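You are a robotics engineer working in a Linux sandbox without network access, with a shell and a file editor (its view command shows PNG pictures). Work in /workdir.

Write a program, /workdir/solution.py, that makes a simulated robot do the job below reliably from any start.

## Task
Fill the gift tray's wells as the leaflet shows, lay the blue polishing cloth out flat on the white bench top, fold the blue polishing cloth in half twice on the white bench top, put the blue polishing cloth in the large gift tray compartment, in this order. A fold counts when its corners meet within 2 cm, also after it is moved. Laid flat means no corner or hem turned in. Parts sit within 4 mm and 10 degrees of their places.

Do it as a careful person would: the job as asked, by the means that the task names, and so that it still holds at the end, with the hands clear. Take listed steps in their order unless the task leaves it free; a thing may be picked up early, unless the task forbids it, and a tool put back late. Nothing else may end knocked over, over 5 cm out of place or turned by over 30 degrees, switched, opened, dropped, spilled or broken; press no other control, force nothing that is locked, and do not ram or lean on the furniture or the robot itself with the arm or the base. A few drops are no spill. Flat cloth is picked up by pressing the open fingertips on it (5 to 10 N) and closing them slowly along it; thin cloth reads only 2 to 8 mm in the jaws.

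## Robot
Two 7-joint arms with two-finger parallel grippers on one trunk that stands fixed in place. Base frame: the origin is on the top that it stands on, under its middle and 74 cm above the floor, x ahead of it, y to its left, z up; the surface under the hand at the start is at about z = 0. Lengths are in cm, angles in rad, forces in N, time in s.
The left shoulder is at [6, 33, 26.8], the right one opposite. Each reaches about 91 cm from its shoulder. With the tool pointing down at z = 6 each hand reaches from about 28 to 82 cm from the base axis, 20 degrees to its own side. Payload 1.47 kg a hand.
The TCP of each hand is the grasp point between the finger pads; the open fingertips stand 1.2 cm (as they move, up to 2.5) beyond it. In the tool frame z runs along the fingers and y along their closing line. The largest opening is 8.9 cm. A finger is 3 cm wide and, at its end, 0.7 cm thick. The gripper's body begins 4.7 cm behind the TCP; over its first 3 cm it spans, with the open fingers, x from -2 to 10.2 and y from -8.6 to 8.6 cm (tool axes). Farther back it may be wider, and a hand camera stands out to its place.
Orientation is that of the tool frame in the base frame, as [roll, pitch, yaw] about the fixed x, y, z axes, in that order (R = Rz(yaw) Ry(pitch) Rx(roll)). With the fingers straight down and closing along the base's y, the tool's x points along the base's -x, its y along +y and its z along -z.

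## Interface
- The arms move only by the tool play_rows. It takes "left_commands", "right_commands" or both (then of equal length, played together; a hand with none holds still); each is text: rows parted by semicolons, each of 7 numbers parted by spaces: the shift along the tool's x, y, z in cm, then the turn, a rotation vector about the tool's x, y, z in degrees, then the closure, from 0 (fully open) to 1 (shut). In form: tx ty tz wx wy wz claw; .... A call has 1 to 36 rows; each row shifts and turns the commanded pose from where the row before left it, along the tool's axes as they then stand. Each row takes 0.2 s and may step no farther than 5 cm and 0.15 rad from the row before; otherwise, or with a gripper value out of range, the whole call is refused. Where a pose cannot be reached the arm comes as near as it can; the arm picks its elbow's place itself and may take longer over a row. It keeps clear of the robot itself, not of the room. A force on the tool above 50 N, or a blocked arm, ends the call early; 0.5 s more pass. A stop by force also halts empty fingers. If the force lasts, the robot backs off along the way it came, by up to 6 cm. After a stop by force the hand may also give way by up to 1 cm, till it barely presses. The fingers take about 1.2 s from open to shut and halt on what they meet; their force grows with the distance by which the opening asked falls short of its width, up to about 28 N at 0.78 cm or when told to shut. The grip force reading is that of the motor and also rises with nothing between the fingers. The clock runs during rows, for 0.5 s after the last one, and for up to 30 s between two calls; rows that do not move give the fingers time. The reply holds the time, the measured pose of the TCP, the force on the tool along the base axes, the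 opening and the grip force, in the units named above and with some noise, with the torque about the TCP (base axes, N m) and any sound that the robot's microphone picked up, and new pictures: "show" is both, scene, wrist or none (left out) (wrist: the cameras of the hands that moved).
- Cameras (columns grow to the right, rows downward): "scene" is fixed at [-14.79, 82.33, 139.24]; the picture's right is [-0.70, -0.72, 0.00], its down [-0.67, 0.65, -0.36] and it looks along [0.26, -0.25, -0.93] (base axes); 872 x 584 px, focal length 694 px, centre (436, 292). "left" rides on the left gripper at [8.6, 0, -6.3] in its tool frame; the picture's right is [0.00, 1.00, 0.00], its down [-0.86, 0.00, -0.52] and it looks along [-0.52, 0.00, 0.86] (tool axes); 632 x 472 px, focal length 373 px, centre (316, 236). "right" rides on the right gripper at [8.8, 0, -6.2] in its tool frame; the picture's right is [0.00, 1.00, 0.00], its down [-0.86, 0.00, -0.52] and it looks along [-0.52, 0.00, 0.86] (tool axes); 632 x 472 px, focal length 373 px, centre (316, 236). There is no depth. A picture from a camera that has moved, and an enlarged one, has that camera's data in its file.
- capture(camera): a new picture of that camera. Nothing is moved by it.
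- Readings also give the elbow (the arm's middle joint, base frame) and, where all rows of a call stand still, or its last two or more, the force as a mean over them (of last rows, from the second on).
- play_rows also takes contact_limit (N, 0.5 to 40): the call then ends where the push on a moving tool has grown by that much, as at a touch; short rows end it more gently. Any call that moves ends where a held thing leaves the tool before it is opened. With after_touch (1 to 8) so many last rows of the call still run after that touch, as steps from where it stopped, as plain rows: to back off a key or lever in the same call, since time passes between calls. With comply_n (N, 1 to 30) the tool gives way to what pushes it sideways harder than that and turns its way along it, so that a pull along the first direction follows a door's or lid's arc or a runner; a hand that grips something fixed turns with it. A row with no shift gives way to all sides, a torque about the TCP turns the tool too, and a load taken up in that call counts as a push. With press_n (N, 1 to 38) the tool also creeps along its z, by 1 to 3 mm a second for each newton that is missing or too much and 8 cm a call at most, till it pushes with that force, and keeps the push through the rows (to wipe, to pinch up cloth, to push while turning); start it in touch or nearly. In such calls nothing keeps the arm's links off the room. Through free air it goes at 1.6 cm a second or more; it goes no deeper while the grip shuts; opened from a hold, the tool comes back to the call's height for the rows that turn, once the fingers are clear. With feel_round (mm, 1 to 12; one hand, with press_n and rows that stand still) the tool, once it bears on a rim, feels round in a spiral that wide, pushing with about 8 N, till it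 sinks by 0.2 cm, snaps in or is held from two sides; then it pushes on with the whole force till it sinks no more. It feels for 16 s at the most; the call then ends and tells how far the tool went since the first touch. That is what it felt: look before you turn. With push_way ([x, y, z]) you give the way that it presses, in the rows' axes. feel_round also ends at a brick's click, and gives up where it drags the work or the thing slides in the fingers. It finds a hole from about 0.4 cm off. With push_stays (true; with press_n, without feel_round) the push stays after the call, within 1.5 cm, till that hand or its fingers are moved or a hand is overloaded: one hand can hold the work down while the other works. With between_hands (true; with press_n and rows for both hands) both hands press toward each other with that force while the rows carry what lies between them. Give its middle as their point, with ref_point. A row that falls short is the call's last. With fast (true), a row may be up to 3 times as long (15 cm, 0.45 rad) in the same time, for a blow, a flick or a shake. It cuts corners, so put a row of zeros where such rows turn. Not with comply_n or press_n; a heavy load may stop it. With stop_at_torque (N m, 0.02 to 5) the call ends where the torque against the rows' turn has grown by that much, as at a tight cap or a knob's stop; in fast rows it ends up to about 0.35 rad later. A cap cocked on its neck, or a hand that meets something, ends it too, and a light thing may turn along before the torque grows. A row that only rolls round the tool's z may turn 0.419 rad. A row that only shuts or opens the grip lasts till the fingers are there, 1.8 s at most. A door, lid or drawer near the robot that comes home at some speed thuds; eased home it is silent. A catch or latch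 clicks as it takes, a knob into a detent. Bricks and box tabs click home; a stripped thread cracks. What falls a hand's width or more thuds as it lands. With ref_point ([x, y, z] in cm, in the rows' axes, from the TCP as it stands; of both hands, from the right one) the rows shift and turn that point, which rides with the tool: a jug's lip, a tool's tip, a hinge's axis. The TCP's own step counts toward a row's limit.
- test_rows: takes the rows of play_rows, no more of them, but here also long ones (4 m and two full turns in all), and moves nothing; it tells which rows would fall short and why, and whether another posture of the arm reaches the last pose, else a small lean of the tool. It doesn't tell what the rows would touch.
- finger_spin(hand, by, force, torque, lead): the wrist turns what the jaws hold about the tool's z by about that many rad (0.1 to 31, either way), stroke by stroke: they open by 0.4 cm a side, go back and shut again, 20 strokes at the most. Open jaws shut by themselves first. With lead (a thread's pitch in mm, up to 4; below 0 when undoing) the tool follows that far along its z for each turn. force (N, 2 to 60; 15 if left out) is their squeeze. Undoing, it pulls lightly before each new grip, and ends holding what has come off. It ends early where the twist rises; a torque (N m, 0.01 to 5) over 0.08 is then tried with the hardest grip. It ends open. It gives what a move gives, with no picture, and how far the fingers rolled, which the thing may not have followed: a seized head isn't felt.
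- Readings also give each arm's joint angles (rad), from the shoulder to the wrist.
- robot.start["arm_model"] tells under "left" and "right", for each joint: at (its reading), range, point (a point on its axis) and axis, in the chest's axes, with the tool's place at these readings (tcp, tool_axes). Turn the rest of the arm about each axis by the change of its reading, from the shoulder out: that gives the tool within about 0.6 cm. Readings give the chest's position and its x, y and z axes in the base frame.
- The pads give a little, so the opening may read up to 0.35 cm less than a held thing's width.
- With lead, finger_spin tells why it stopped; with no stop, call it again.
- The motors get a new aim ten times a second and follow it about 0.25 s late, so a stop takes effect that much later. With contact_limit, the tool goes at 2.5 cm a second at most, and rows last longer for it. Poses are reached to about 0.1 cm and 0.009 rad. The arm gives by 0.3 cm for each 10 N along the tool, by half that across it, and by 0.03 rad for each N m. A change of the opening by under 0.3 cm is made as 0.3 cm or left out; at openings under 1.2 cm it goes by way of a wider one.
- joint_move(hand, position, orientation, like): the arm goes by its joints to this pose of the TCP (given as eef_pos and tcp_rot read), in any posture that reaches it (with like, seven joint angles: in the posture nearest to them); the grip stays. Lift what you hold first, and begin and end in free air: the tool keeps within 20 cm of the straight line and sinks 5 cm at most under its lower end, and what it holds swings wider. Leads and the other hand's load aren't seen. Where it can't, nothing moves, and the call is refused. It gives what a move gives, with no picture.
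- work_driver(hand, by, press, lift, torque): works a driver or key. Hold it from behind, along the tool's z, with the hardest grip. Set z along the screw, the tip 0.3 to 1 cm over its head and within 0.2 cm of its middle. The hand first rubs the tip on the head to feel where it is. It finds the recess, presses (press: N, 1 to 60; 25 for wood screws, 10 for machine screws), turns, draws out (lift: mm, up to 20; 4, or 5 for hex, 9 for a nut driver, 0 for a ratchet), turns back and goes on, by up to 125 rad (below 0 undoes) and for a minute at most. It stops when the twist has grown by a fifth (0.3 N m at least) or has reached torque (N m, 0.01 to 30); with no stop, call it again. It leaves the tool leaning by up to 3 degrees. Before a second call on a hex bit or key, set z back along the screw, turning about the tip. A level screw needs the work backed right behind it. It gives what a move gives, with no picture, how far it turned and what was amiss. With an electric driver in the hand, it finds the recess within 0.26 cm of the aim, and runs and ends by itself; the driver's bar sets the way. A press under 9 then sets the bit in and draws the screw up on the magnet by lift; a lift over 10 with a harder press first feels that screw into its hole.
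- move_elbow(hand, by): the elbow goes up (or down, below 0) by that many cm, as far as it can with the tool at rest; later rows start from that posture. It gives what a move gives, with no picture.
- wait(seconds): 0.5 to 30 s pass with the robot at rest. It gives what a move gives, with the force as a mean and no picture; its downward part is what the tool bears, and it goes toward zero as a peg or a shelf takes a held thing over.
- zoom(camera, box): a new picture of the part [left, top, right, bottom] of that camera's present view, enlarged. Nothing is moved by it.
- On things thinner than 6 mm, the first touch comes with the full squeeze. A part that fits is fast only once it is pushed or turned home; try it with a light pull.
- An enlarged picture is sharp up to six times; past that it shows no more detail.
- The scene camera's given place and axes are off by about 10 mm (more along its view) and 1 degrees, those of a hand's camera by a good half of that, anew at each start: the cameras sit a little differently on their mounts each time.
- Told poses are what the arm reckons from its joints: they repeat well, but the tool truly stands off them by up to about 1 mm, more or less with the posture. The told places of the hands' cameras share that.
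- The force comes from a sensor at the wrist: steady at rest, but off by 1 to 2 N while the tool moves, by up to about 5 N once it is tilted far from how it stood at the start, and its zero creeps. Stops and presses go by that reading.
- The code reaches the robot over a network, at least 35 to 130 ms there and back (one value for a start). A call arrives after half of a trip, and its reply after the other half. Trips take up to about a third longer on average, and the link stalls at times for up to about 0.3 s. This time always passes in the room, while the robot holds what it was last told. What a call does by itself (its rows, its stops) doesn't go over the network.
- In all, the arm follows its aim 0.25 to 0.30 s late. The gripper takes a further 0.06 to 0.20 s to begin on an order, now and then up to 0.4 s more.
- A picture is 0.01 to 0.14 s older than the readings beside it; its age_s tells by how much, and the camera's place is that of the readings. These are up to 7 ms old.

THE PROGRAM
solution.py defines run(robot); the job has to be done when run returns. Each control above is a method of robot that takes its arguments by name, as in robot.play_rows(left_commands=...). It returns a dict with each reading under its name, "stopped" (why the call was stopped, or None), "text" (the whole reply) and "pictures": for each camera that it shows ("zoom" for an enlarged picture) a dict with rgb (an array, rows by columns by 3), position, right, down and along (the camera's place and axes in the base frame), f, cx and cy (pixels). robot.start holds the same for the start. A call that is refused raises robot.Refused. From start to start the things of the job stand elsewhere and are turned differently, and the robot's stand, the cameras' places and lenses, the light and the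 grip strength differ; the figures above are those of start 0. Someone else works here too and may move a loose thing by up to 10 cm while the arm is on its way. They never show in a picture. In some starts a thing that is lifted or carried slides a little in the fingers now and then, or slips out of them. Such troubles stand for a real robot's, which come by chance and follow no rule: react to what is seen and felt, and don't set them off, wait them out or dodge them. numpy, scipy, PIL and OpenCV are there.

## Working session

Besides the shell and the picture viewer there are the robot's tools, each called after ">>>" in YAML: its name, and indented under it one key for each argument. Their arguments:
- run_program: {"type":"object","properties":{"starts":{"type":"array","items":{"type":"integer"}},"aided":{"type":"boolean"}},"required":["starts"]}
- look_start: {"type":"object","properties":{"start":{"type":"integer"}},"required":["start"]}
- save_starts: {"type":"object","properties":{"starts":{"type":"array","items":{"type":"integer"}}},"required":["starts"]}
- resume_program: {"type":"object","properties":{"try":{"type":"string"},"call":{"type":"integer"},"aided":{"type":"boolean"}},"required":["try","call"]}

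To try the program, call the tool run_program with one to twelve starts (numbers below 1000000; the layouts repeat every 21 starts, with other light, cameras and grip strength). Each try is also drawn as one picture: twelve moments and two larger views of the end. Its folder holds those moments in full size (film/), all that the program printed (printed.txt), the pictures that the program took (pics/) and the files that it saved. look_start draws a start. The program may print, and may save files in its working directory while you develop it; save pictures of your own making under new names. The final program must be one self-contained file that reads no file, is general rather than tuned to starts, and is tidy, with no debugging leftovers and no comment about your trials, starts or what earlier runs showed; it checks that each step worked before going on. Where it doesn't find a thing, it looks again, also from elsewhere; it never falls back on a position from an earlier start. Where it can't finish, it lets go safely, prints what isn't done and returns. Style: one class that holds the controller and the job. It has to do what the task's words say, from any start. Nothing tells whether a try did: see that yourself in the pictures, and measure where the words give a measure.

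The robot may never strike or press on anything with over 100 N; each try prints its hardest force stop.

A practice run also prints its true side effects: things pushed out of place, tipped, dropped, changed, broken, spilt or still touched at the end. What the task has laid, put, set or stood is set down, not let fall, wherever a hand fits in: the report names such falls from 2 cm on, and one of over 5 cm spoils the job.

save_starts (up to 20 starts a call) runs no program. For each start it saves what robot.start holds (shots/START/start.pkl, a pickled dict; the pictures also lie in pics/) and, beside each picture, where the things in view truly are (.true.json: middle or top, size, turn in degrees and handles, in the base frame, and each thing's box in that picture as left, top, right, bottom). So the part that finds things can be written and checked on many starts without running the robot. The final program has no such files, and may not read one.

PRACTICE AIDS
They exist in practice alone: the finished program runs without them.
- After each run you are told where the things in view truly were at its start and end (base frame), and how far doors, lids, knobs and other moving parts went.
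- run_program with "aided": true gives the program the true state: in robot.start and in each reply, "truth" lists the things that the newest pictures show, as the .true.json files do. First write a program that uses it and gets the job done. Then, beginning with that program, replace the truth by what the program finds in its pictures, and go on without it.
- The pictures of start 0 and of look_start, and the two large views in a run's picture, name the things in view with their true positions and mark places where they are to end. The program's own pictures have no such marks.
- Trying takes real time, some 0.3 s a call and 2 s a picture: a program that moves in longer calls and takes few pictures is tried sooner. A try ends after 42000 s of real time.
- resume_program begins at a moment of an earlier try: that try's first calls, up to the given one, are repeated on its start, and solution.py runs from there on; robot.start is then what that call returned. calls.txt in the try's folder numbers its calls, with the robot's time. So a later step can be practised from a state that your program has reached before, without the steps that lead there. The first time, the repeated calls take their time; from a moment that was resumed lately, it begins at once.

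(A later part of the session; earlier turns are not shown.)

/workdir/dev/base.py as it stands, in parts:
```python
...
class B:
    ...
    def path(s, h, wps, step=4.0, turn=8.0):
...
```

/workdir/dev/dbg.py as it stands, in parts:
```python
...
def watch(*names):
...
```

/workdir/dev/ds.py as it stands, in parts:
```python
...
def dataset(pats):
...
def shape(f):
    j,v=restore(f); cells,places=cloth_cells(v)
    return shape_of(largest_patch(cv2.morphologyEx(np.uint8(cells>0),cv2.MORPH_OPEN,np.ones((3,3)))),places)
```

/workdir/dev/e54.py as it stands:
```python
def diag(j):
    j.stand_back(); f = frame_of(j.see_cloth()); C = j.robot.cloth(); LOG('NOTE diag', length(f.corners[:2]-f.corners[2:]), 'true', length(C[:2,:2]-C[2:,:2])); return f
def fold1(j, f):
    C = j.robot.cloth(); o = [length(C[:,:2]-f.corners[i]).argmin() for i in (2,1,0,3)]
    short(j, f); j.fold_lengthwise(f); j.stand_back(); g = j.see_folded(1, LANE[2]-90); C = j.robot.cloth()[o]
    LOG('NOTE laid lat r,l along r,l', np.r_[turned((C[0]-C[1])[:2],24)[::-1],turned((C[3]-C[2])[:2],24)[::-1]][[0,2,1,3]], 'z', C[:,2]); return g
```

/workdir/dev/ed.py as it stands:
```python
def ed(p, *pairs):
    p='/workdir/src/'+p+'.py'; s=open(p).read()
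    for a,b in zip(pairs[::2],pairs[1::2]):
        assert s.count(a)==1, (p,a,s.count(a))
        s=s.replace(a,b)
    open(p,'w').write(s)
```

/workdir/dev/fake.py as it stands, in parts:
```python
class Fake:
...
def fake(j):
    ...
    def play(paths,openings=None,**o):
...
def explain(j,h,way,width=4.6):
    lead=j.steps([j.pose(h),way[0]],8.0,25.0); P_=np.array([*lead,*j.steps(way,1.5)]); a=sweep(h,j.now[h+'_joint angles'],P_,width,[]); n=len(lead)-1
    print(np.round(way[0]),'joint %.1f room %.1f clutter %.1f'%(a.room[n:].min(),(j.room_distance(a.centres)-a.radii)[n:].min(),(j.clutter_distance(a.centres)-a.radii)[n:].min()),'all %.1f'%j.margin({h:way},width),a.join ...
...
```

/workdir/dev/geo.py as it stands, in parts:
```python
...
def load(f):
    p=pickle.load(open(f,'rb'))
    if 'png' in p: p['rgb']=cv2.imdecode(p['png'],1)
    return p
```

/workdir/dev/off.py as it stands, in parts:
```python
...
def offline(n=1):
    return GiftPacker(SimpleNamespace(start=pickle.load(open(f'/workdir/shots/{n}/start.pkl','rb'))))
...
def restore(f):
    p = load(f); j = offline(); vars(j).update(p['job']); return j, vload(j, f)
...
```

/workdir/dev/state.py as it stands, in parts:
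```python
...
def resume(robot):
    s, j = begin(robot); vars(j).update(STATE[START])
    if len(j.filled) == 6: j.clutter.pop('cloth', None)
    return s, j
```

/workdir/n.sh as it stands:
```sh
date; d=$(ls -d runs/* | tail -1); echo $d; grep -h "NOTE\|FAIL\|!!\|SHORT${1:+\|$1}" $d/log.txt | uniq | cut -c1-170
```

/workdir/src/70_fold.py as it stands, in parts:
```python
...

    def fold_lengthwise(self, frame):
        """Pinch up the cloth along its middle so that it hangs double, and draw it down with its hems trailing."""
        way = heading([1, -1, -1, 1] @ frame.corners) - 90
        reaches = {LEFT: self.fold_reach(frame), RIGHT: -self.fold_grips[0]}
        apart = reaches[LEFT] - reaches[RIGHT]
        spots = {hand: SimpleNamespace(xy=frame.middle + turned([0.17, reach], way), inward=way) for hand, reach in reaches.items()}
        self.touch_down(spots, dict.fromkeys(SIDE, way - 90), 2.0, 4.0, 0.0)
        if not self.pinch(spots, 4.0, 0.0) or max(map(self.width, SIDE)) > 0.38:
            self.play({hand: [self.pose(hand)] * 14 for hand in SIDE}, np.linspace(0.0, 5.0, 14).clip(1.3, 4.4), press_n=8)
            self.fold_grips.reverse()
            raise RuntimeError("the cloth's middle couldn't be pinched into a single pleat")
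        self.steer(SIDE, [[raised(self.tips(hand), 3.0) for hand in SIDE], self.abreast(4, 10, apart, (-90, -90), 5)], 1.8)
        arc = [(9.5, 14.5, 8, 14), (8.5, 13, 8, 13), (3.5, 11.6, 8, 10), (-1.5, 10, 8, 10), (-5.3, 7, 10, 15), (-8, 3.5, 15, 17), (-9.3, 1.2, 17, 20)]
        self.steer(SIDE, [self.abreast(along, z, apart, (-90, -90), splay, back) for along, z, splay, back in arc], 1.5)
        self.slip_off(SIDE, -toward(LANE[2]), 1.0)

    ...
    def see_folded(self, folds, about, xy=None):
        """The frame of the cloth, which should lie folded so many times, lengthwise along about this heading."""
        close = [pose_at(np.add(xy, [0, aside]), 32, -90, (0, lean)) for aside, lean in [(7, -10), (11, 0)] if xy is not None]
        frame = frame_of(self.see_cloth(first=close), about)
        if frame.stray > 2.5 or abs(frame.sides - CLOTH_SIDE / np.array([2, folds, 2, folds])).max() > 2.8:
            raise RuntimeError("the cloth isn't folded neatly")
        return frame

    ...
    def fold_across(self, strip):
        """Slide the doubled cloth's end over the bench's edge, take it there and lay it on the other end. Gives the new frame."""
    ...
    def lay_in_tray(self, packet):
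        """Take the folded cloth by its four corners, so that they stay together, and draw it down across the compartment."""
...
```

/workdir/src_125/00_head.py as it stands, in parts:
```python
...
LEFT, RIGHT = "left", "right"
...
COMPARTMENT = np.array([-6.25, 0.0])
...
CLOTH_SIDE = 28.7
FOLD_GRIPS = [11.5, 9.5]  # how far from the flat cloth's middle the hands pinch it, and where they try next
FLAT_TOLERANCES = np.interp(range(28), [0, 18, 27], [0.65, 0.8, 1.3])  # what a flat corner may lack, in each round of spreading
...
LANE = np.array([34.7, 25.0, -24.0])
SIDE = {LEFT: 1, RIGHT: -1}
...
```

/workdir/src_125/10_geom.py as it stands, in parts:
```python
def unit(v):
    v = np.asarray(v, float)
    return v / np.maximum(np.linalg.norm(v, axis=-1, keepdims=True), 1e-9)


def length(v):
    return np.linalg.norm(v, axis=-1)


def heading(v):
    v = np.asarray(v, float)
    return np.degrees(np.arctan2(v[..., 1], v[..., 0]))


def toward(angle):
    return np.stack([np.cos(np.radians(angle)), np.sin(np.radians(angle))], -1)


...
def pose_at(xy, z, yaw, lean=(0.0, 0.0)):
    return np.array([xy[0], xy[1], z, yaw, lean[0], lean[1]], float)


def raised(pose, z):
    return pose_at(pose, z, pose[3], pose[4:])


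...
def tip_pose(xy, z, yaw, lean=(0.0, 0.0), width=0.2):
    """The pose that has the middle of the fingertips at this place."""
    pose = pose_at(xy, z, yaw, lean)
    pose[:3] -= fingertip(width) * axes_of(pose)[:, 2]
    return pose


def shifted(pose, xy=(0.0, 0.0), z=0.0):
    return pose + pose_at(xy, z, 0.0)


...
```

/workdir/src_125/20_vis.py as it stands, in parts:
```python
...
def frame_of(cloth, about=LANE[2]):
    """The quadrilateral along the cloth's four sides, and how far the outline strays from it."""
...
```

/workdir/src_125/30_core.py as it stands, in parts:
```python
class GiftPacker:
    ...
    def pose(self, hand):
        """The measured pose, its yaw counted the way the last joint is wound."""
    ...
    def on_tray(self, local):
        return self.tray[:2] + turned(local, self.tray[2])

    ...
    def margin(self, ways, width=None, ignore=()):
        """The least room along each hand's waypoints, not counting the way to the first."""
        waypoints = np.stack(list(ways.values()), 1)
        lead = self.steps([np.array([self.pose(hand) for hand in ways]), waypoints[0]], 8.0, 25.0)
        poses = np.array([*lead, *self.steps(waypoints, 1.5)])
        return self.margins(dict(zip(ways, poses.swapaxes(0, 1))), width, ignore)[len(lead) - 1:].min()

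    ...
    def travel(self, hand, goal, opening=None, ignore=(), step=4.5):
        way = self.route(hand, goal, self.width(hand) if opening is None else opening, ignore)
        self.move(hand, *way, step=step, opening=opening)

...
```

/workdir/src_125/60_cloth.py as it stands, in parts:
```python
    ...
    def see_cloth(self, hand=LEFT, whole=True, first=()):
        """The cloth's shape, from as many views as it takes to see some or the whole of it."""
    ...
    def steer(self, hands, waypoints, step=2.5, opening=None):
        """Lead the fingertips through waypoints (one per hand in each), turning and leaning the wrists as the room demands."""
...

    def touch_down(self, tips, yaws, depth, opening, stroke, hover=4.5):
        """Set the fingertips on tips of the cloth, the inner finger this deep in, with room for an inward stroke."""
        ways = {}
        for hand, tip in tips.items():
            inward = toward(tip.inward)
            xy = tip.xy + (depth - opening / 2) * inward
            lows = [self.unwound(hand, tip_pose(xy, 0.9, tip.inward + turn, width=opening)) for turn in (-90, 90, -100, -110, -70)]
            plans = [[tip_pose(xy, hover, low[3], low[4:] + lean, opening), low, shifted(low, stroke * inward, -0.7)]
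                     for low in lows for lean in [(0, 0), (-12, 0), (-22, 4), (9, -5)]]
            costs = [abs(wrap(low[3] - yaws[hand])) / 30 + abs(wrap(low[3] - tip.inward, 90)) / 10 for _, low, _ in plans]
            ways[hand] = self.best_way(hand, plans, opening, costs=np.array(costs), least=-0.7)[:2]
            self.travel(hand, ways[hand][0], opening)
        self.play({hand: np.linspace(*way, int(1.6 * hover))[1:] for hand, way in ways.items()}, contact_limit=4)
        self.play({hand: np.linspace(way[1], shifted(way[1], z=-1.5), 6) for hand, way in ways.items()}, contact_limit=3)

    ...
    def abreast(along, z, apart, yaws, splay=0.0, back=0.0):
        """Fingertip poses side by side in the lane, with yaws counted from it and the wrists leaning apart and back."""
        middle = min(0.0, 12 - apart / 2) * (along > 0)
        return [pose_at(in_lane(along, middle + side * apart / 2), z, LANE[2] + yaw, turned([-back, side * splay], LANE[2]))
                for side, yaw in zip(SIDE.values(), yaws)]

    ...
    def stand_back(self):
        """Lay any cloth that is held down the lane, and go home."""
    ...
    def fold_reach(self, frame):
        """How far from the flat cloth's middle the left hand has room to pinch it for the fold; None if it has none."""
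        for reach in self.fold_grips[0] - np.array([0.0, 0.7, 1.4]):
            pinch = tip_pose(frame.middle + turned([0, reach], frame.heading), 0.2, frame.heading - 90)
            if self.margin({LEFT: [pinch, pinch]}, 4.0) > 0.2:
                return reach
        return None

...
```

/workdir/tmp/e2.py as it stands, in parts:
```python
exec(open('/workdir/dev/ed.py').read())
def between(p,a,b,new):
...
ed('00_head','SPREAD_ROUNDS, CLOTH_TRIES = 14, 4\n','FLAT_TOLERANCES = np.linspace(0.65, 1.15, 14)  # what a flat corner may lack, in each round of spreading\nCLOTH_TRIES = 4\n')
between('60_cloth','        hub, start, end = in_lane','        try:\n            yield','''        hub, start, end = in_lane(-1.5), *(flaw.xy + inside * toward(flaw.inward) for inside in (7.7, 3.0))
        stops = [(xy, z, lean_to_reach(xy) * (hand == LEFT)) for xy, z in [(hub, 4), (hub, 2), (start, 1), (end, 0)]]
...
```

View /workdir/tmp/a.png

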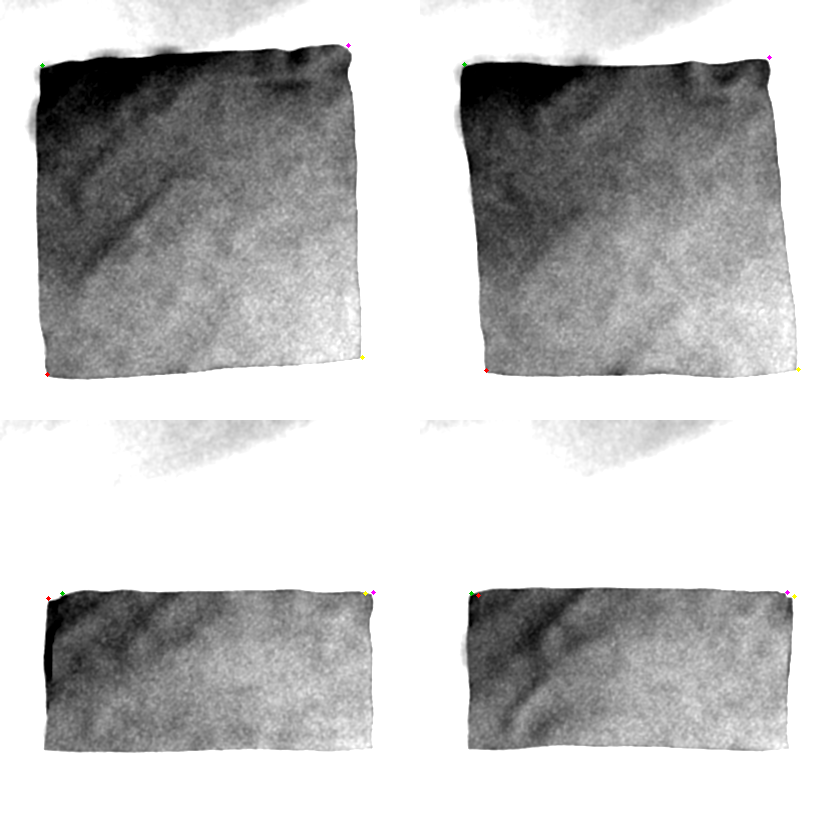

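```bash
cd /workdir && python3 - <<'E'
exec(open('dev/ed.py').read())
ed('00_head','FOLD_GRIPS = [11.5, 9.5]','FOLD_GRIPS = [12.8, 11.2]')
ed('60_cloth','for reach in self.fold_grips[0] - np.array([0.0, 0.7, 1.4]):','for reach in np.arange(self.fold_grips[0], 10.0, -0.5):')
ed('70_fold','''    def fold_lengthwise(self, frame):''','''    def square_up(self, frame):
        """Smooth the flat cloth outward along its shorter diagonal, a little too far since it springs back."""
        skew = length(frame.corners[1] - frame.corners[3]) - length(frame.corners[0] - frame.corners[2]) - 0.5
        if abs(skew) < 0.5:
            return
        tips = {hand: SimpleNamespace(xy=xy, inward=heading(frame.middle - xy))
                for hand, xy in zip(SIDE, frame.corners[[0, 2] if skew > 0 else [3, 1]])}
        outs = np.linspace(-0.3, 1, 16).clip(0) * min(0.8 * abs(skew) + 0.4, 2.2)
        self.touch_down(tips, dict.fromkeys(SIDE, LANE[2] - 90), 7.5, 1.3, -outs[-1])
        self.play({hand: [shifted(self.pose(hand), -out * toward(tip.inward)) for out in outs] for hand, tip in tips.items()}, press_n=6)

    def fold_lengthwise(self, frame):''')
E
cat > tmp/t18.py <<'E'
exec(open('/workdir/dev/ds.py').read()); exec(open('/workdir/dev/fake.py').read())
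import io,contextlib
for r in dataset(['096_*', '10[0-5]_*', '117_*']):
    j,v=restore(r.flat_f); j.fold_grips=list(FOLD_GRIPS); f=frame_of(shape(r.flat_f)); fake(j); res=[]
    for step in (j.square_up, j.fold_lengthwise):
        b=io.StringIO()
        with contextlib.redirect_stdout(b):
            j.stand_back(); reach=j.fold_reach(f)
            try: step(f); j.stand_back(); e='ok'
            except Exception as x: e=str(x)
        ms=[float(x) for x in re.findall(r'm=(\S+)',b.getvalue())]; res.append('%s %.1f'%(e,min(ms)))
    print(r.name,r.par,f.middle,reach,res,flush=True)
E
timeout 570 python3 tmp/t18.py
```

```text
096_51 shsh [37.4 24.9] 12.8 ['no room for the left hand 3.2', 'ok 0.1']
096_52 hshs [34.47 22.99] 12.8 ['ok 3.1', 'ok -0.1']
096_55 shsh [36.34 24.1 ] 12.8 ['ok -0.5', 'ok -0.2']
096_56 hshs [33.94 24.44] 12.8 ['ok 3.2', 'ok 0.0']
096_59 hshs [34.13 23.94] 12.8 ['ok -0.2', 'ok -0.0']
096_61 shsh [34.16 24.03] 12.8 ['ok -0.0', 'ok -0.0']
100_63 hshs [34.14 26.04] 12.8 ['ok 0.6', 'ok 0.1']
100_64 shsh [36.7  27.01] 12.8 ['ok -0.1', 'ok 0.1']
100_65 shsh [34.68 25.17] 12.8 ['ok 0.7', 'ok 0.1']
100_66 hshs [35.09 21.31] 12.8 ['ok 0.2', 'ok -0.1']
100_67 shsh [35.49 25.95] 12.8 ['ok 0.2', 'ok 0.0']
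100_68 shsh [37.58 27.48] 12.8 ['ok 3.2', 'ok 0.1']
100_69 hshs [34.91 25.56] 12.8 ['ok 0.5', 'ok 0.2']
100_70 hshs [34.8  20.41] 12.8 ['ok -0.5', 'ok -0.2']
100_71 shsh [34.44 24.93] 12.8 ['ok 3.3', 'ok 0.0']
100_72 hshs [36.16 22.41] 12.8 ['ok 3.1', 'ok 0.0']
100_73 shsh [35.   24.29] 12.8 ['ok 0.1', 'ok -0.1']
100_74 hshs [33.73 24.81] 12.8 ['ok 3.2', 'ok 0.0']
101_63 shsh [36.04 25.9 ] 12.8 ['ok 3.1', 'ok 0.0']
101_63 shsh [36.13 26.09] 12.8 ['ok 0.1', 'ok 0.0']
101_63 shsh [35.93 26.  ] 12.8 ['ok 0.1', 'ok 0.0']
101_63 shsh [35.68 25.86] 12.8 ['ok 0.1', 'ok 0.1']
101_63 shsh [35.6  25.87] 12.8 ['ok 0.1', 'ok 0.1']
101_63 shsh [34.8  25.55] 12.8 ['ok -0.1', 'ok 0.1']
101_63 shsh [34.26 25.38] 12.8 ['ok 0.0', 'ok 0.1']
101_65 shsh [33.31 26.73] 12.8 ['ok -0.3', 'ok 0.2']
101_66 shsh [34.83 28.76] 12.8 ['ok 3.2', 'ok 0.2']
101_66 shsh [34.85 28.79] 12.8 ['ok 3.1', 'ok 0.2']
101_66 shsh [34.83 28.75] 12.8 ['ok 3.2', 'ok 0.2']
101_66 shsh [34.68 28.91] 12.8 ['ok 3.2', 'ok 0.2']
101_66 shsh [34.64 28.94] 12.8 ['ok 3.1', 'ok 0.2']
101_66 shsh [34.63 28.93] 12.8 ['ok 3.2', 'ok 0.2']
101_67 shsh [38.59 26.33] 10.3 ['no room for the right hand 2.8', 'ok -0.3']
101_67 hshs [33.54 24.17] 12.8 ['ok -0.2', 'ok 0.1']
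101_67 shsh [33.77 25.35] 12.8 ['ok 0.1', 'ok 0.1']
101_67 hshs [33.61 24.9 ] 12.8 ['ok 0.2', 'ok 0.1']
101_67 shsh [33.83 25.73] 12.8 ['ok 0.2', 'ok 0.1']
101_67 hshs [33.58 24.07] 12.8 ['ok 0.3', 'ok 0.1']
101_67 shsh [37.4 26.6] None ['ok 3.2', "unsupported operand type(s) for -: 'NoneType' and 'float' 7.3"]
101_68 hshs [34.12 27.02] 12.8 ['ok 0.2', 'ok 0.1']
101_68 hshs [34.17 27.09] 12.8 ['ok 0.4', 'ok 0.1']
101_68 hshs [34.28 26.94] 12.8 ['ok 0.3', 'ok 0.1']
101_69 shsh [34.12 25.28] 12.8 ['ok 3.0', 'ok 0.1']
101_69 hshs [34.05 25.43] 12.8 ['ok 3.0', 'ok 0.1']
101_69 shsh [34.33 26.  ] 12.8 ['ok 3.2', 'ok 0.1']
101_69 hshs [34.02 25.28] 12.8 ['ok 0.6', 'ok 0.1']
101_69 shsh [34.59 25.92] 12.8 ['ok 0.1', 'ok 0.1']
101_69 hshs [33.77 24.85] 12.8 ['ok 0.3', 'ok 0.1']
101_71 hshs [34.96 24.88] 12.8 ['ok 0.6', 'ok 0.1']
101_71 shsh [33.94 24.95] 12.8 ['ok -0.0', 'ok 0.1']
101_71 hshs [35.02 22.99] 12.8 ['ok 0.3', 'ok -0.0']
101_71 shsh [34.21 25.71] 12.8 ['ok 0.1', 'ok 0.1']
101_71 hshs [34.25 25.51] 12.8 ['ok 0.2', 'ok 0.1']
101_71 shsh [34.25 25.55] 12.8 ['ok 0.1', 'ok 0.1']
101_72 shsh [37.33 26.28] 12.8 ['ok 3.1', 'ok 0.0']
101_72 shsh [37.34 26.32] 12.8 ['ok 3.0', 'ok -0.0']
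101_72 shsh [37.26 26.36] 12.8 ['ok 3.1', 'ok 0.0']
101_72 shsh [37.08 26.23] 12.8 ['ok 3.1', 'ok -0.0']
101_72 shsh [36.94 26.09] 12.8 ['ok 3.2', 'ok 0.0']
101_72 shsh [36.78 26.08] 12.8 ['ok -0.2', 'ok 0.0']
101_72 shsh [36.62 26.02] 12.8 ['ok 0.0', 'ok 0.0']
102_0 hshs [33.59 24.48] 12.8 ['ok 3.2', 'ok 0.1']
102_0 shsh [34.88 24.18] 12.8 ['ok 0.1', 'ok -0.0']
102_0 hshs [33.96 24.69] 12.8 ['ok 0.8', 'ok 0.1']
102_10 shsh [33.89 25.77] 12.8 ['no room for the right hand 3.2', 'ok 0.1']
102_10 hshs [34.76 26.  ] 12.8 ['ok 0.9', 'ok 0.2']
102_10 shsh [33.56 25.99] 12.8 ['ok 0.3', 'ok 0.1']
102_10 hshs [35.66 24.5 ] 12.8 ['ok 0.1', 'ok 0.1']
102_10 shsh [33.55 25.77] 12.8 ['ok 3.2', 'ok 0.1']
102_10 hshs [35.67 24.07] 12.8 ['ok 0.5', 'ok 0.1']
102_11 hshs [36.36 26.  ] 11.3 ['ok 1.4', 'ok 0.1']
102_11 shsh [33.   26.24] 12.8 ['ok 0.1', 'ok 0.0']
102_11 hshs [35.42 23.57] 12.8 ['ok 0.3', 'ok -0.1']
102_11 shsh [36.81 25.74] 10.8 ['ok -0.4', 'ok -0.2']
102_11 hshs [35.33 23.8 ] 12.8 ['ok 3.3', 'ok -0.1']
102_12 hshs [34.04 25.04] 12.8 ['ok 0.9', 'ok 0.1']
102_12 shsh [34.41 25.1 ] 12.8 ['ok 3.2', 'ok 0.0']
102_12 hshs [34.1  25.18] 12.8 ['ok 0.7', 'ok 0.2']
102_12 shsh [36.03 26.85] 12.8 ['ok 0.3', 'ok 0.2']
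102_12 hshs [33.88 24.9 ] 12.8 ['ok 0.4', 'ok 0.1']
102_14 hshs [35.98 23.21] 10.3 ['ok 3.1', 'ok -0.3']
102_14 hshs [36.06 23.23] None ['ok 0.2', "unsupported operand type(s) for -: 'NoneType' and 'float' 7.3"]
102_16 shsh [34.04 25.7 ] 12.8 ['ok 3.2', 'ok 0.1']
102_16 hshs [35.09 21.88] 12.8 ['ok 0.2', 'ok -0.1']
102_16 shsh [37.46 26.99] 12.8 ['ok -1.2', 'ok 0.1']
102_16 hshs [34.18 24.88] 12.8 ['ok 0.4', 'ok 0.1']
102_16 shsh [38.61 29.53] 11.8 ['ok 3.1', 'ok -0.3']
102_16 hshs [33.6  24.45] 12.8 ['ok 3.2', 'ok 0.1']
102_17 hshs [34.87 24.44] 12.8 ['ok 0.0', 'ok -0.0']
102_17 shsh [37.48 27.69] 12.8 ['ok 0.1', 'ok 0.3']
102_17 shsh [34.57 26.82] 12.8 ['ok 1.6', 'ok 0.0']
102_17 hshs [36.51 24.84] 12.8 ['no room for the right hand 2.1', 'ok -0.1']
102_3 hshs [35.63 26.43] 12.8 ['ok 0.3', 'ok 0.2']
102_3 shsh [34.72 25.04] 12.8 ['ok 3.1', 'ok 0.0']
102_3 hshs [36.27 24.63] 12.8 ['ok 0.2', 'ok 0.1']
102_3 shsh [34.54 26.03] 12.8 ['ok 0.2', 'ok 0.1']
102_3 hshs [34.59 24.6 ] 12.8 ['ok 0.1', 'ok 0.1']
102_4 hshs [35.03 22.8 ] 12.8 ['ok -0.4', 'ok -0.0']
102_4 shsh [35.52 24.76] 12.8 ['ok 0.4', 'ok 0.0']
102_4 hshs [34.96 24.72] 12.8 ['ok 0.0', 'ok -0.0']
102_5 hshs [34.63 26.24] 12.8 ['ok 3.1', 'ok 0.1']
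102_5 shsh [35.76 26.26] 12.8 ['ok 0.3', 'ok 0.2']
102_5 hshs [35.47 22.86] 12.8 ['ok -0.1', 'ok -0.0']
102_5 shsh [35.4  26.78] 12.8 ['ok 0.1', 'ok 0.2']
102_5 hshs [34.78 24.4 ] 12.8 ['ok 0.3', 'ok 0.0']
102_6 hshs [33.61 24.92] 12.8 ['ok 0.3', 'ok 0.1']
102_6 shsh [33.82 25.88] 12.8 ['ok 0.2', 'ok 0.1']
102_6 hshs [34.82 24.55] 12.8 ['no room for the right hand 1.0', 'ok -0.1']
102_6 shsh [35.34 26.69] 11.8 ['ok 3.0', 'ok 0.1']
102_6 hshs [33.98 24.32] 12.8 ['ok 0.3', 'ok 0.0']
103_0 shsh [33.74 21.39] 12.8 ['no room for the right hand 2.0', 'ok -0.1']
103_1 shsh [34.72 25.82] 12.8 ['ok 0.8', 'ok 0.2']
103_10 shsh [34.32 24.52] 12.8 ['no room for the right hand 3.3', 'ok -0.1']
103_11 shsh [34.35 23.57] 12.8 ['ok 0.3', 'ok 0.2']
103_12 shsh [35.1  25.27] 12.8 ['no room for the right hand 3.1', 'ok 0.1']
103_14 shsh [33.85 26.55] None ['ok 3.2', "unsupported operand type(s) for -: 'NoneType' and 'float' 7.3"]
103_16 shsh [35.18 25.74] 12.8 ['ok 3.2', 'ok 0.1']
103_17 shsh [35.39 25.93] 12.8 ['ok 1.9', 'ok 0.3']
103_3 hshs [37.47 25.16] 12.8 ['no room for the right hand 3.0', 'ok 0.4']
103_4 shsh [34.   26.51] 12.8 ['ok 0.2', 'ok 0.2']
103_5 shsh [34.86 25.09] 12.8 ['ok -1.5', 'ok -0.0']
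103_6 shsh [35.78 25.43] 12.8 ['ok 0.1', 'ok -0.1']
104_0 shsh [35.11 20.9 ] 12.8 ['ok -0.1', 'ok -0.1']
104_1 shsh [34.82 24.88] 12.8 ['ok -0.7', 'ok 0.1']
104_10 shsh [32.56 23.75] 12.8 ['ok 0.5', 'ok -0.1']
104_11 shsh [33.93 26.32] 12.8 ['ok 3.1', 'ok 0.1']
104_2 shsh [34.01 23.08] 12.8 ['ok 3.2', 'ok -0.1']
104_3 shsh [34.5  23.79] 12.8 ['ok 0.1', 'ok -0.0']
104_4 shsh [32.77 26.82] 12.8 ['ok 0.9', 'ok 0.3']
104_5 shsh [34.57 28.45] 12.8 ['ok 1.5', 'ok 0.4']
104_6 shsh [33.52 25.61] 12.8 ['ok 1.5', 'ok 0.3']
104_7 shhh [44.15 21.96] 12.8 ['no room for the left hand 3.2', 'ok 0.3']
104_8 shsh [33.51 26.34] 12.8 ['ok 3.1', 'ok 0.1']
104_9 shsh [35.57 25.47] 12.8 ['ok -0.2', 'ok 0.1']
105_75 hshs [34.06 25.46] 12.8 ['ok 3.1', 'ok 0.1']
105_76 shsh [36.94 24.38] 12.8 ['no room for the left hand 3.1', 'ok 0.0']
105_79 shsh [34.04 26.42] 12.8 ['ok 3.1', 'ok 0.1']
105_80 shsh [33.97 25.57] 12.8 ['ok 3.1', 'ok 0.1']
105_81 shsh [33.35 25.76] 12.8 ['ok 3.2', 'ok 0.1']
105_82 shsh [35.32 25.64] 12.8 ['ok -0.3', 'ok 0.1']
105_84 shsh [35.19 25.15] 12.8 ['ok -0.5', 'ok 0.1']
105_85 shsh [33.18 26.36] 12.8 ['ok 0.2', 'ok 0.2']
105_86 shsh [36.53 22.79] 12.8 ['no room for the left hand 3.1', 'ok -0.2']
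117_87 shsh [33.46 25.43] 12.8 ['ok 0.2', 'ok 0.1']
117_88 hshs [33.4  24.88] 12.8 ['ok 0.3', 'ok 0.2']
117_89 shsh [33.99 24.94] 12.8 ['ok 0.8', 'ok 0.1']
117_90 hshs [34.82 26.83] 12.8 ['ok 0.4', 'ok -0.2']
117_91 shsh [35.42 24.87] 12.8 ['ok -0.6', 'ok 0.1']
117_92 hshs [34.69 25.17] 12.8 ['ok 0.5', 'ok 0.2']
117_92 shsh [33.97 25.55] 12.8 ['ok 0.2', 'ok 0.1']
117_93 hshs [33.92 26.19] 12.8 ['ok 0.9', 'ok 0.2']
117_94 shsh [35.72 23.88] 12.8 ['ok 3.0', 'ok 0.1']
117_95 shsh [36.84 25.06] 12.8 ['ok -0.3', 'ok -0.0']
117_96 shsh [36.55 24.2 ] 12.8 ['ok -0.6', 'ok -0.1']
117_96 shsh [36.66 24.13] 12.8 ['ok -0.6', 'ok -0.1']
117_96 hshs [33.54 25.38] 12.8 ['ok 3.2', 'ok 0.1']
117_96 shsh [33.58 25.72] 12.8 ['ok 0.2', 'ok 0.1']
117_97 shsh [34.89 26.1 ] 12.8 ['ok 0.5', 'ok 0.0']
117_98 shsh [35.03 24.67] 12.8 ['ok -0.1', 'ok -0.0']
```

```bash
cd /workdir && sed -n '117,126p' src/10_geom.py && python3 - <<'E'
exec(open('dev/ed.py').read())
ed('60_cloth','def touch_down(self, tips, yaws, depth, opening, stroke, hover=4.5):','def touch_down(self, tips, yaws, depth, opening, stroke, hover=4.5, tilt=(0.0, 0.0)):',
 'tip_pose(xy, 0.9, tip.inward + turn, width=opening))','tip_pose(xy, 0.9, tip.inward + turn, tilt, opening))')
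s=open('src/70_fold.py').read(); a=s.index('    def square_up'); b=s.index('    def fold_lengthwise')
s=s[:a]+'''    def square_up(self, frame):
        """Smooth the flat cloth outward along its shorter diagonal, a little too far since it springs back. Gives its new frame."""
        skew = length(frame.corners[1] - frame.corners[3]) - length(frame.corners[0] - frame.corners[2]) - 0.5
        if abs(skew) < 0.5:
            return frame
        way = unit(frame.corners[0 if skew > 0 else 3] - frame.middle)
        spots = {hand: SimpleNamespace(xy=frame.middle + 12.5 * side * way, inward=frame.heading) for hand, side in SIDE.items()}
        outs = np.linspace(-0.3, 1, 16).clip(0) * min(0.8 * abs(skew) + 0.4, 2.2)
        with suppress(RuntimeError):
            self.touch_down(spots, dict.fromkeys(SIDE, frame.heading - 90), 0.65, 1.3, 0.0, tilt=(-12 * (skew > 0), 0))
            self.play({hand: [shifted(self.pose(hand), side * out * way) for out in outs] for hand, side in SIDE.items()}, press_n=6)
        self.stand_back()
        return frame_of(self.see_cloth())

'''+s[b:]
open('src/70_fold.py','w').write(s)
E
cat > tmp/t18.py <<'E'
exec(open('/workdir/dev/ds.py').read()); exec(open('/workdir/dev/fake.py').read())
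import io,contextlib
class suppress(contextlib.nullcontext): pass
_f=frame_of; out=[]
for r in dataset(['096_*', '10[035]_*', '117_*']):
    j,v=restore(r.flat_f); j.fold_grips=list(FOLD_GRIPS); c=shape(r.flat_f); f=frame_of(c); fake(j); j.see_cloth=lambda: c
    b=io.StringIO()
    with contextlib.redirect_stdout(b):
        j.stand_back()
        try: j.square_up(f); e='ok'
        except Exception as x: e=str(x)
    ms=[(float(x[1]),x[0]) for x in re.findall(r'(\S+) m=(\S+)',b.getvalue())]; out.append(min(ms)[0])
    if e!='ok' or min(ms)[0]<-0.15: print(r.name,r.par,f.middle,e,min(ms),flush=True)
print(len(out))
E
timeout 570 python3 tmp/t18.py
```

```text
def lean_to_reach(xy):
    """How the left wrist has to lean outward for the fingers to reach a place near the arm's own foot."""
    out = xy - SHOULDER[LEFT][:2]
    return np.interp(length(out), [13, 24], [28, 0]) * unit(out)


def in_lane(along, across=0.0):
    return LANE[:2] + turned([along, across], LANE[2])
096_59 hshs [34.13 23.94] ok (-0.5, 'square_up')
100_67 shsh [35.49 25.95] ok (-1.2, 'square_up')
100_70 hshs [34.8  20.41] ok (-0.9, 'square_up')
103_11 shsh [34.35 23.57] no room for the right hand (0.4, 'touch_down>travel')
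103_4 shsh [34.   26.51] no clear way for the left hand (-0.7, 'square_up')
105_76 shsh [36.94 24.38] no room to move the cloth (-17.6, 'square_up')
117_87 shsh [33.46 25.43] ok (-0.2, 'square_up>touch_down')
55
```

```bash
cd /workdir && cat > tmp/t21.py <<'E'
exec(open('/workdir/dev/ds.py').read()); exec(open('/workdir/dev/fake.py').read())
import io,contextlib
class suppress(contextlib.nullcontext): pass
for r in dataset(sys.argv[1:]):
    j,v=restore(r.flat_f); j.fold_grips=list(FOLD_GRIPS); c=shape(r.flat_f); f=frame_of(c); fake(j); j.see_cloth=lambda: c
    with contextlib.redirect_stdout(io.StringIO()): j.stand_back()
    j.stand_back=lambda:[explain(j,h,[j.pose(h)]*2,1.3) for h in SIDE]; print(r.name)
    try: j.square_up(f)
    except Exception as x: print(x)
E
python3 tmp/t21.py 100_start67 100_start70 103_start11 103_start4 105_start76 | cut -c1-170
```

```text
100_67
0s touch_down>travel m=2.2 [  46   31    7 -115  -24    0]
0s touch_down>travel m=1.7 [  24   21    7 -115   -3   -5]
0s square_up>touch_down m=-0.4 [  47   31    3 -115  -12    0] [  23   21    3 -115  -12    0]
0s square_up>touch_down m=-0.7 [  47   31    2 -115  -12    0] [  23   21    2 -115  -12    0]
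0s square_up m=-1.2 [  48   31    2 -115  -12    0] [  22   21    2 -115  -12    0]
[  48.   31.    2. -115.  -12.    0.] joint 7.2 room -1.2 clutter 32.4 all -1.2 [-0.83  0.29  0.75  2.55 -0.81  0.24  1.8 ]
[  22.   21.    2. -115.  -12.    0.] joint 14.9 room 3.9 clutter 14.3 all 3.9 [ 1.33  0.57  0.01  1.9  -0.35  0.65  0.47]
100_70
0s touch_down>travel m=0.4 [  29   32    7 -107    0    0]
0s touch_down>travel m=2.2 [  40    9    7 -107  -12    0]
0s square_up>touch_down m=-0.3 [  29   32    3 -107    0    0] [  40    9    3 -107    0    0]
0s square_up>touch_down m=-0.4 [  29   32    2 -107    0    0] [  40    9    2 -107    0    0]
0s square_up m=-0.9 [  29   33    2 -107    0    0] [  41    8    2 -107    0    0]
[  29.   33.    2. -107.   -0.    0.] joint 0.8 room -0.9 clutter 26.4 all -0.9 [-0.42 -0.38  0.62  3.08  0.54  0.43  0.94]
[  41.    8.    2. -107.   -0.    0.] joint 14.2 room 0.5 clutter 11.7 all 0.5 [ 0.79  0.52  0.08  1.96 -0.06  0.66 -0.37]
103_11
0s touch_down>travel m=0.4 [  27   34    7 -289    0    0]
[ 0.96 -0.4  -0.01  2.34 -0.    1.2  -0.1 ]
[  41.   13.    7. -109.    0.    0.] joint 13.8 room -2.6 clutter 15.1 all -7.7 [ 0.94  0.64 -0.03  1.76  0.02  0.75 -0.33]
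[  41.   13.    7. -109.  -12.    0.] joint 13.9 room -0.4 clutter 13.1 all -1.1 [ 0.83  0.64  0.1   1.76 -0.08  0.75 -0.26]
[  40.   13.    7. -109.  -22.    4.] joint 13.9 room -1.0 clutter 12.5 all -3.0 [ 0.72  0.65  0.22  1.76 -0.2   0.76 -0.19]
[  42.   13.    7. -109.    9.   -5.] joint 13.2 room -2.3 clutter 15.1 all -6.8 [ 1.04  0.64 -0.14  1.76  0.12  0.75 -0.39]
[  41.   13.    7. -289.    0.    0.] joint 1.1 room -2.6 clutter 10.6 all -7.7 [ 0.95  0.64 -0.03  1.76  0.03  0.75  2.81]
[  41.   13.    7. -289.  -12.    0.] joint -2.3 room -0.4 clutter 9.1 all -2.3 [ 0.83  0.64  0.11  1.76 -0.09  0.75  2.89]
no room for the right hand
103_4
0s touch_down>travel m=3.1 [  45   30    7 -118  -24    0]
0s touch_down>travel m=1.6 [  22   23    7 -118   -3   -5]
0s square_up>touch_down m=0.3 [  45   30    3 -118  -12    0] [  22   23    3 -118  -12    0]
0s square_up>touch_down m=-0.1 [  45   30    2 -118  -12    0] [  22   23    2 -118  -12    0]
0s square_up m=-0.7 [  47   31    2 -118  -12    0] [  20   22    2 -118  -12    0]
[  47.   31.    2. -118.  -12.    0.] joint 6.6 room -0.7 clutter 31.2 all -0.7 [-0.86  0.25  0.79  2.6  -0.81  0.21  1.75]
[  20.   22.    2. -118.  -12.    0.] joint 14.9 room 2.1 clutter 15.7 all 2.1 [ 1.29  0.6   0.09  1.84 -0.4   0.69  0.6 ]
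105_76
0s touch_down>travel m=0.3 [  47   29    7 -117  -34    4]
0s touch_down>travel m=2.5 [  25   20    7 -117   -3   -5]
0s square_up>touch_down m=-16.3 [  48   28    3 -117  -12    0] [  25   20    3 -117  -12    0]
0s square_up>touch_down m=-16.2 [  48   28    2 -117  -12    0] [  25   20    2 -117  -12    0]
0s square_up m=-17.6 [  49   29    2 -117  -12    0] [  23   20    2 -117  -12    0]
[  49.   29.    2. -117.  -12.   -0.] joint 2.0 room -5.9 clutter 30.3 all -17.6 [-0.04  0.5   0.23  1.99  2.83 -0.48 -1.64]
[  23.   20.    2. -117.  -12.   -0.] joint 14.6 room 4.7 clutter 12.3 all 4.7 [ 1.31  0.55 -0.01  1.93 -0.34  0.63  0.49]
```

```bash
cd /workdir && python3 - <<'E'
exec(open('dev/ed.py').read())
ed('60_cloth','def touch_down(self, tips, yaws, depth, opening, stroke, hover=4.5, tilt=(0.0, 0.0)):','def touch_down(self, tips, yaws, depth, opening, stroke, hover=4.5):',
 'tip_pose(xy, 0.9, tip.inward + turn, tilt, opening))','tip_pose(xy, 0.9, tip.inward + turn, width=opening))')
s=open('src/70_fold.py').read(); a=s.index('    def square_up'); b=s.index('    def fold_lengthwise')
s=s[:a]+'''    def square_up(self, frame):
        """Hold the flat cloth and smooth it out along its shorter diagonal, too far since it springs back. Gives its new frame."""
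        skew = length(frame.corners[1] - frame.corners[3]) - length(frame.corners[0] - frame.corners[2]) - 0.5
        if abs(skew) < 0.5:
            return frame
        near, corner = (RIGHT, 2) if skew > 0 else (LEFT, 3)
        way = unit(frame.corners[corner] - frame.middle)
        spots = {hand: SimpleNamespace(xy=frame.middle + (13.5 if hand == near else -9.0) * way, inward=frame.heading) for hand in SIDE}
        outs = np.linspace(-0.3, 1, 20).clip(0) * min(1.5 * abs(skew) + 0.8, 4.2)
        with suppress(RuntimeError):
            self.touch_down(spots, dict.fromkeys(SIDE, frame.heading - 90), 0.65, 1.3, 0.0)
            self.play({hand: [shifted(self.pose(hand), (hand == near) * out * way) for out in outs] for hand in SIDE}, press_n=6)
        self.stand_back()
        return frame_of(self.see_cloth())

'''+s[b:]
open('src/70_fold.py','w').write(s)
E
timeout 570 python3 tmp/t18.py
cat > dev/v.py <<'E'
@guarded
def run(robot):
    s, j = resume(robot); watch('fold_lengthwise>steer', 'fold_across>slip_off', 'fold_across>steer')
    f = diag(j); j.square_up(f); f = diag(j)
    g = j.fold_across(fold1(j, f)); j.lay_in_tray(g); j.see_folded(2, j.tray[2], j.on_tray(COMPARTMENT))
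E
sh mk.sh dev/state.py dev/e54.py dev/v.py
```

```text
096_51 shsh [37.4 24.9] no room for the right hand (3.2, '_gh>travel')
096_59 hshs [34.13 23.94] ok (-0.9, 'square_up')
096_61 shsh [34.16 24.03] no room for the right hand (2.1, 'touch_down>travel')
100_66 hshs [35.09 21.31] ok (-0.6, 'square_up')
100_67 shsh [35.49 25.95] no room for the right hand (3.1, '_gh>travel')
100_70 hshs [34.8  20.41] ok (-1.1, 'square_up')
100_73 shsh [35.   24.29] ok (-0.5, 'touch_down>travel')
103_10 shsh [34.32 24.52] no room for the right hand (2.3, 'touch_down>travel')
103_11 shsh [34.35 23.57] ok (-0.8, 'square_up')
103_3 hshs [37.47 25.16] no room for the right hand (2.7, 'touch_down>travel')
103_4 shsh [34.   26.51] no room for the right hand (2.4, 'touch_down>travel')
103_5 shsh [34.86 25.09] no room for the right hand (3.0, 'touch_down>travel')
105_76 shsh [36.94 24.38] no room for the right hand (3.1, '_gh>travel')
105_82 shsh [35.32 25.64] no room for the right hand (3.1, 'touch_down>travel')
105_84 shsh [35.19 25.15] no room for the right hand (2.8, '_gh>travel')
105_85 shsh [33.18 26.36] no room for the right hand (1.6, 'touch_down>travel')
117_87 shsh [33.46 25.43] ok (-0.3, 'square_up>touch_down')
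117_91 shsh [35.42 24.87] no room for the right hand (3.0, 'touch_down>travel')
117_92 shsh [33.97 25.55] no room for the right hand (2.1, 'touch_down>travel')
117_95 shsh [36.84 25.06] no room for the right hand (3.2, '_gh>travel')
117_96 shsh [36.55 24.2 ] ok (-3.1, 'square_up')
117_96 shsh [36.66 24.13] ok (-1.7, 'square_up')
117_96 shsh [33.58 25.72] no room for the right hand (1.8, 'touch_down>travel')
117_97 shsh [34.89 26.1 ] no room for the right hand (2.9, 'touch_down>travel')
117_98 shsh [35.03 24.67] no room for the right hand (2.9, 'touch_down>travel')
55
```

>>> resume_program:
  try: "117_start97"
  call: 353
  aided: true

```text
start 97: the program ran to its end; ended at 877 s after 110 calls; force stops 0; side effects: none; picture: runs/131_start97/film.png
truly, at the start (base frame, cm): gift tray middle [22.8, 80.4, 1.1], turned -95.0 degrees; napkin ring middle [29.4, 58.1, 1.4], turned -91.0 degrees; thimble middle [32.0, 25.1, 1.4], turned -76.0 degrees; napkin ring middle [34.8, 64.9, 1.4], turned -70.0 degrees; pill pot middle [42.9, 38.7, 1.6], turned -109.0 degrees; polish phial middle [43.1, 45.4, 2.6], turned -81.0 degrees; brooch mount middle [11.8, 95.6, 1.3], turned -85.0 degrees; blue polishing cloth middle [19.5, 44.7, 1.6], its own corners [[13.7, 49.4, 0.1], [9.6, 43.4, 1.0], [29.2, 41.0, 0.1], [22.7, 53.4, 0.1]], 26% lying open; white bench top top [29.6, 19.2, 0.0], turned -90.0 degrees; large gift tray compartment top [16.6, 80.9, 0.4], turned -95.0 degrees; yellow t-shirt middle [19.9, -7.1, 3.2], its own corners (two of the hem, then the upper outer ends) [[12.0, -7.5, 0.1], [19.2, -6.7, 0.1], [24.8, -16.9, 0.1], [14.4, 0.6, 0.1]], the middle of its top edge [28.3, -9.3, 0.5], 20% lying open
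truly, at the end (base frame, cm): gift tray middle [22.9, 80.4, 1.1], turned -95.0 degrees; napkin ring middle [30.1, 86.3, 1.9], turned -106.0 degrees; thimble middle [29.5, 79.9, 1.9], turned -91.0 degrees; napkin ring middle [29.0, 73.5, 1.9], turned -85.0 degrees; pill pot middle [36.1, 85.7, 2.1], turned 41.0 degrees; polish phial middle [35.6, 79.5, 3.1], turned -82.0 degrees; brooch mount middle [35.1, 73.0, 1.8], turned -4.0 degrees; blue polishing cloth middle [16.9, 81.7, 0.9], its own corners [[10.9, 74.5, 1.9], [10.5, 74.4, 0.6], [9.7, 75.4, 0.6], [10.3, 75.1, 0.6]], 26% lying open; white bench top top [29.6, 19.2, 0.0], turned -90.0 degrees; large gift tray compartment top [16.7, 80.9, 0.4], turned -95.0 degrees; yellow t-shirt middle [19.9, -7.1, 3.2], its own corners (two of the hem, then the upper outer ends) [[12.0, -7.5, 0.1], [19.2, -6.7, 0.1], [24.8, -16.9, 0.1], [14.4, 0.6, 0.1]], the middle of its top edge [28.3, -9.3, 0.5], 20% lying open; leaflet middle [52.2, 73.4, 13.3], turned -92.0 degrees
```

```bash
cd /workdir && sh n.sh 'square_up '; python3 dev/sz.py - 131_start97
```

```text
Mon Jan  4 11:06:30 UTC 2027
runs/131_start97
NOTE diag [39.91 41.47] true [40.13 39.09]
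    !! RAISE no room for the right hand run>run>square_up>touch_down>best_way
NOTE diag [39.96 41.42] true [40.13 39.09]
SHORT c1 0.8 z0.9 | c2 0.1 z0.1 | c3 0.1 z0.1 | c0 1.2 z1.0
NOTE laid lat r,l along r,l [ 0.68  1.26 -0.19 -0.12] z [0.1 0.1 1.3 0.1]
    !! stopped in row 4 (left hand): the held thing left the tool; the commanded pose is now the measured one
131_start97 shsh
NOTE diag [39.91 41.47] true [40.13 39.09]
NOTE diag [39.96 41.42] true [40.13 39.09]
NOTE laid lat r,l along r,l [ 0.68  1.26 -0.19 -0.12] z [0.1 0.1 1.3 0.1]
 bu [-0.3  0.4 -0.0 -0.0] v [-0.4 -0.4  0.6  0.2] z [ 0.1  0.1  0.1  1.3] G 1.4
 bu [ 0.6  0.4 -0.6 -0.5] v [-0.0  0.6 -0.1 -0.3] z [ 0.1  0.1  0.1  1.2] G 1.7
 bu [ 0.6  0.4 -0.1 -0.8] v [ 0.0  0.6 -0.4 -0.3] z [-0.5 -0.5 -1.3  0.4] G 1.8
 bu [-0.0 -0.7  0.2  0.6] v [ 0.2  0.6 -0.4 -0.3] z [ 0.6  0.6  0.6  1.9] G 2.0
```

```bash
cd /workdir && cat > tmp/t22.py <<'E'
exec(open('/workdir/dev/ds.py').read()); exec(open('/workdir/dev/fake.py').read())
import io,contextlib,os,itertools
if not os.path.exists('/workdir/tmp/flats.pkl'):
    D=[]
    for r in dataset(['096_*', '10[05]_*', '117_*']):
        j,v=restore(r.flat_f); c=shape(r.flat_f); fake(j)
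        with contextlib.redirect_stdout(io.StringIO()): j.stand_back()
        D.append((r.name,{k:x for k,x in vars(j).items() if k not in('play','robot','now')},{k:x for k,x in j.now.items() if k!='pictures'},frame_of(c)))
    pickle.dump(D,open('/workdir/tmp/flats.pkl','wb'))
J=[]
for n,a,now,f in pickle.load(open('/workdir/tmp/flats.pkl','rb'))[::2]:
    j=offline(); vars(j).update(a); j.now=now; J.append((j,f))
for near,corner,opts in [(RIGHT,2,[[(0,0),(0,12),(-6,12),(6,15)],[(-12,0),(-8,-10),(0,-15)]]),(LEFT,3,[[(0,0),(10,5),(5,12)],[(-10,0),(-8,-8),(-16,0)]])]:
  for far in (9,11):
    for ll,lr in itertools.product(*opts):
        ms=[]
        for j,f in J:
            way=unit(f.corners[corner]-f.middle)
            ms.append(j.margin({h:[tip_pose(f.middle+((13+o) if h==near else -far)*way,z,f.heading-90,l,1.3) for o,z in [(0,2.5),(0,0),(3,0)]] for h,l in zip(SIDE,(ll,lr))},1.3))
        print(near,far,ll,lr,np.sort(ms)[[0,1,2,10]])
E
python3 tmp/t22.py
```

```text
right 9 (0, 0) (-12, 0) [-1.96 -1.96 -1.96 -1.94]
right 9 (0, 0) (-8, -10) [-1.96 -1.96 -1.96 -1.94]
right 9 (0, 0) (0, -15) [-1.96 -1.96 -1.96 -1.94]
right 9 (0, 12) (-12, 0) [-1.61 -0.63  0.53  2.05]
right 9 (0, 12) (-8, -10) [-1.61 -0.63  0.53  2.06]
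right 9 (0, 12) (0, -15) [-1.61 -0.63  0.53  2.06]
right 9 (-6, 12) (-12, 0) [-1.05 -0.63  1.13  2.24]
right 9 (-6, 12) (-8, -10) [-1.05 -0.63  1.13  2.27]
right 9 (-6, 12) (0, -15) [-1.05 -0.63  1.13  2.27]
right 9 (6, 15) (-12, 0) [-1.97 -1.03 -0.71  2.6 ]
right 9 (6, 15) (-8, -10) [-1.97 -1.03 -0.71  2.75]
right 9 (6, 15) (0, -15) [-1.97 -1.03 -0.71  2.75]
right 11 (0, 0) (-12, 0) [-1.95 -1.94 -1.93 -1.93]
right 11 (0, 0) (-8, -10) [-1.95 -1.94 -1.93 -1.93]
right 11 (0, 0) (0, -15) [-1.95 -1.94 -1.93 -1.93]
right 11 (0, 12) (-12, 0) [-2.3  -1.48 -1.11  2.46]
right 11 (0, 12) (-8, -10) [-2.3  -1.48 -1.11  2.56]
right 11 (0, 12) (0, -15) [-2.3  -1.48 -1.11  2.56]
right 11 (-6, 12) (-12, 0) [-2.39 -1.51 -0.34  2.56]
right 11 (-6, 12) (-8, -10) [-2.39 -1.51 -0.34  2.66]
right 11 (-6, 12) (0, -15) [-2.39 -1.51 -0.34  2.66]
right 11 (6, 15) (-12, 0) [-2.63 -1.86 -1.74  2.58]
right 11 (6, 15) (-8, -10) [-2.63 -1.86 -1.74  2.73]
right 11 (6, 15) (0, -15) [-2.63 -1.86 -1.74  2.73]
left 9 (0, 0) (-10, 0) [-0.96 -0.24  0.11  0.92]
left 9 (0, 0) (-8, -8) [-0.96 -0.24  0.11  0.92]
left 9 (0, 0) (-16, 0) [-0.96 -0.24  0.11  0.92]
left 9 (10, 5) (-10, 0) [2.11 2.11 2.21 3.04]
left 9 (10, 5) (-8, -8) [2.48 2.52 2.53 3.07]
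left 9 (10, 5) (-16, 0) [2.52 2.78 2.83 3.26]
left 9 (5, 12) (-10, 0) [2.11 2.11 2.14 2.77]
left 9 (5, 12) (-8, -8) [2.14 2.44 2.48 2.8 ]
left 9 (5, 12) (-16, 0) [2.14 2.44 2.54 2.95]
left 11 (0, 0) (-10, 0) [-0.96 -0.24  0.11  0.92]
left 11 (0, 0) (-8, -8) [-0.96 -0.24  0.11  0.92]
left 11 (0, 0) (-16, 0) [-0.96 -0.24  0.11  0.92]
left 11 (10, 5) (-10, 0) [1.65 1.68 1.82 2.88]
left 11 (10, 5) (-8, -8) [1.83 1.87 2.11 3.07]
left 11 (10, 5) (-16, 0) [2.52 2.62 2.64 3.09]
left 11 (5, 12) (-10, 0) [1.65 1.68 1.82 2.62]
left 11 (5, 12) (-8, -8) [1.83 1.87 2.11 2.77]
left 11 (5, 12) (-16, 0) [2.14 2.44 2.54 2.87]
```

```bash
cd /workdir && python3 - <<'E'
s=open('src/70_fold.py').read(); a=s.index('        spots = {hand: SimpleNamespace(xy=frame.middle + (13.5'); b=s.index('            self.play({hand: [shifted(self.pose(hand), (hand == near)')
s=s[:a]+'''        tips = [pose_at(frame.middle + (13.5 if hand == near else -8.5) * way, 0.4, frame.heading - 90, lean)
                for hand, lean in zip(SIDE, [(0, 13), (-10, -6)])]
        outs = np.linspace(-0.3, 1, 20).clip(0) * min(1.5 * abs(skew) + 0.8, 4.2)
        with suppress(RuntimeError):
            for hand, above in zip(SIDE, self.abreast(-2, 7, 26, (-90, -90), 12)):
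                self.travel(hand, above, 1.3)
            self.steer(SIDE, [[raised(tip, 2.2) for tip in tips], tips], 1.2)
'''+s[b:]
open('src/70_fold.py','w').write(s)
E
timeout 570 python3 tmp/t18.py; sh mk.sh dev/state.py dev/e54.py dev/v.py
```

```text
103_3 hshs [37.47 25.16] ok (-0.4, 'square_up')
55
```

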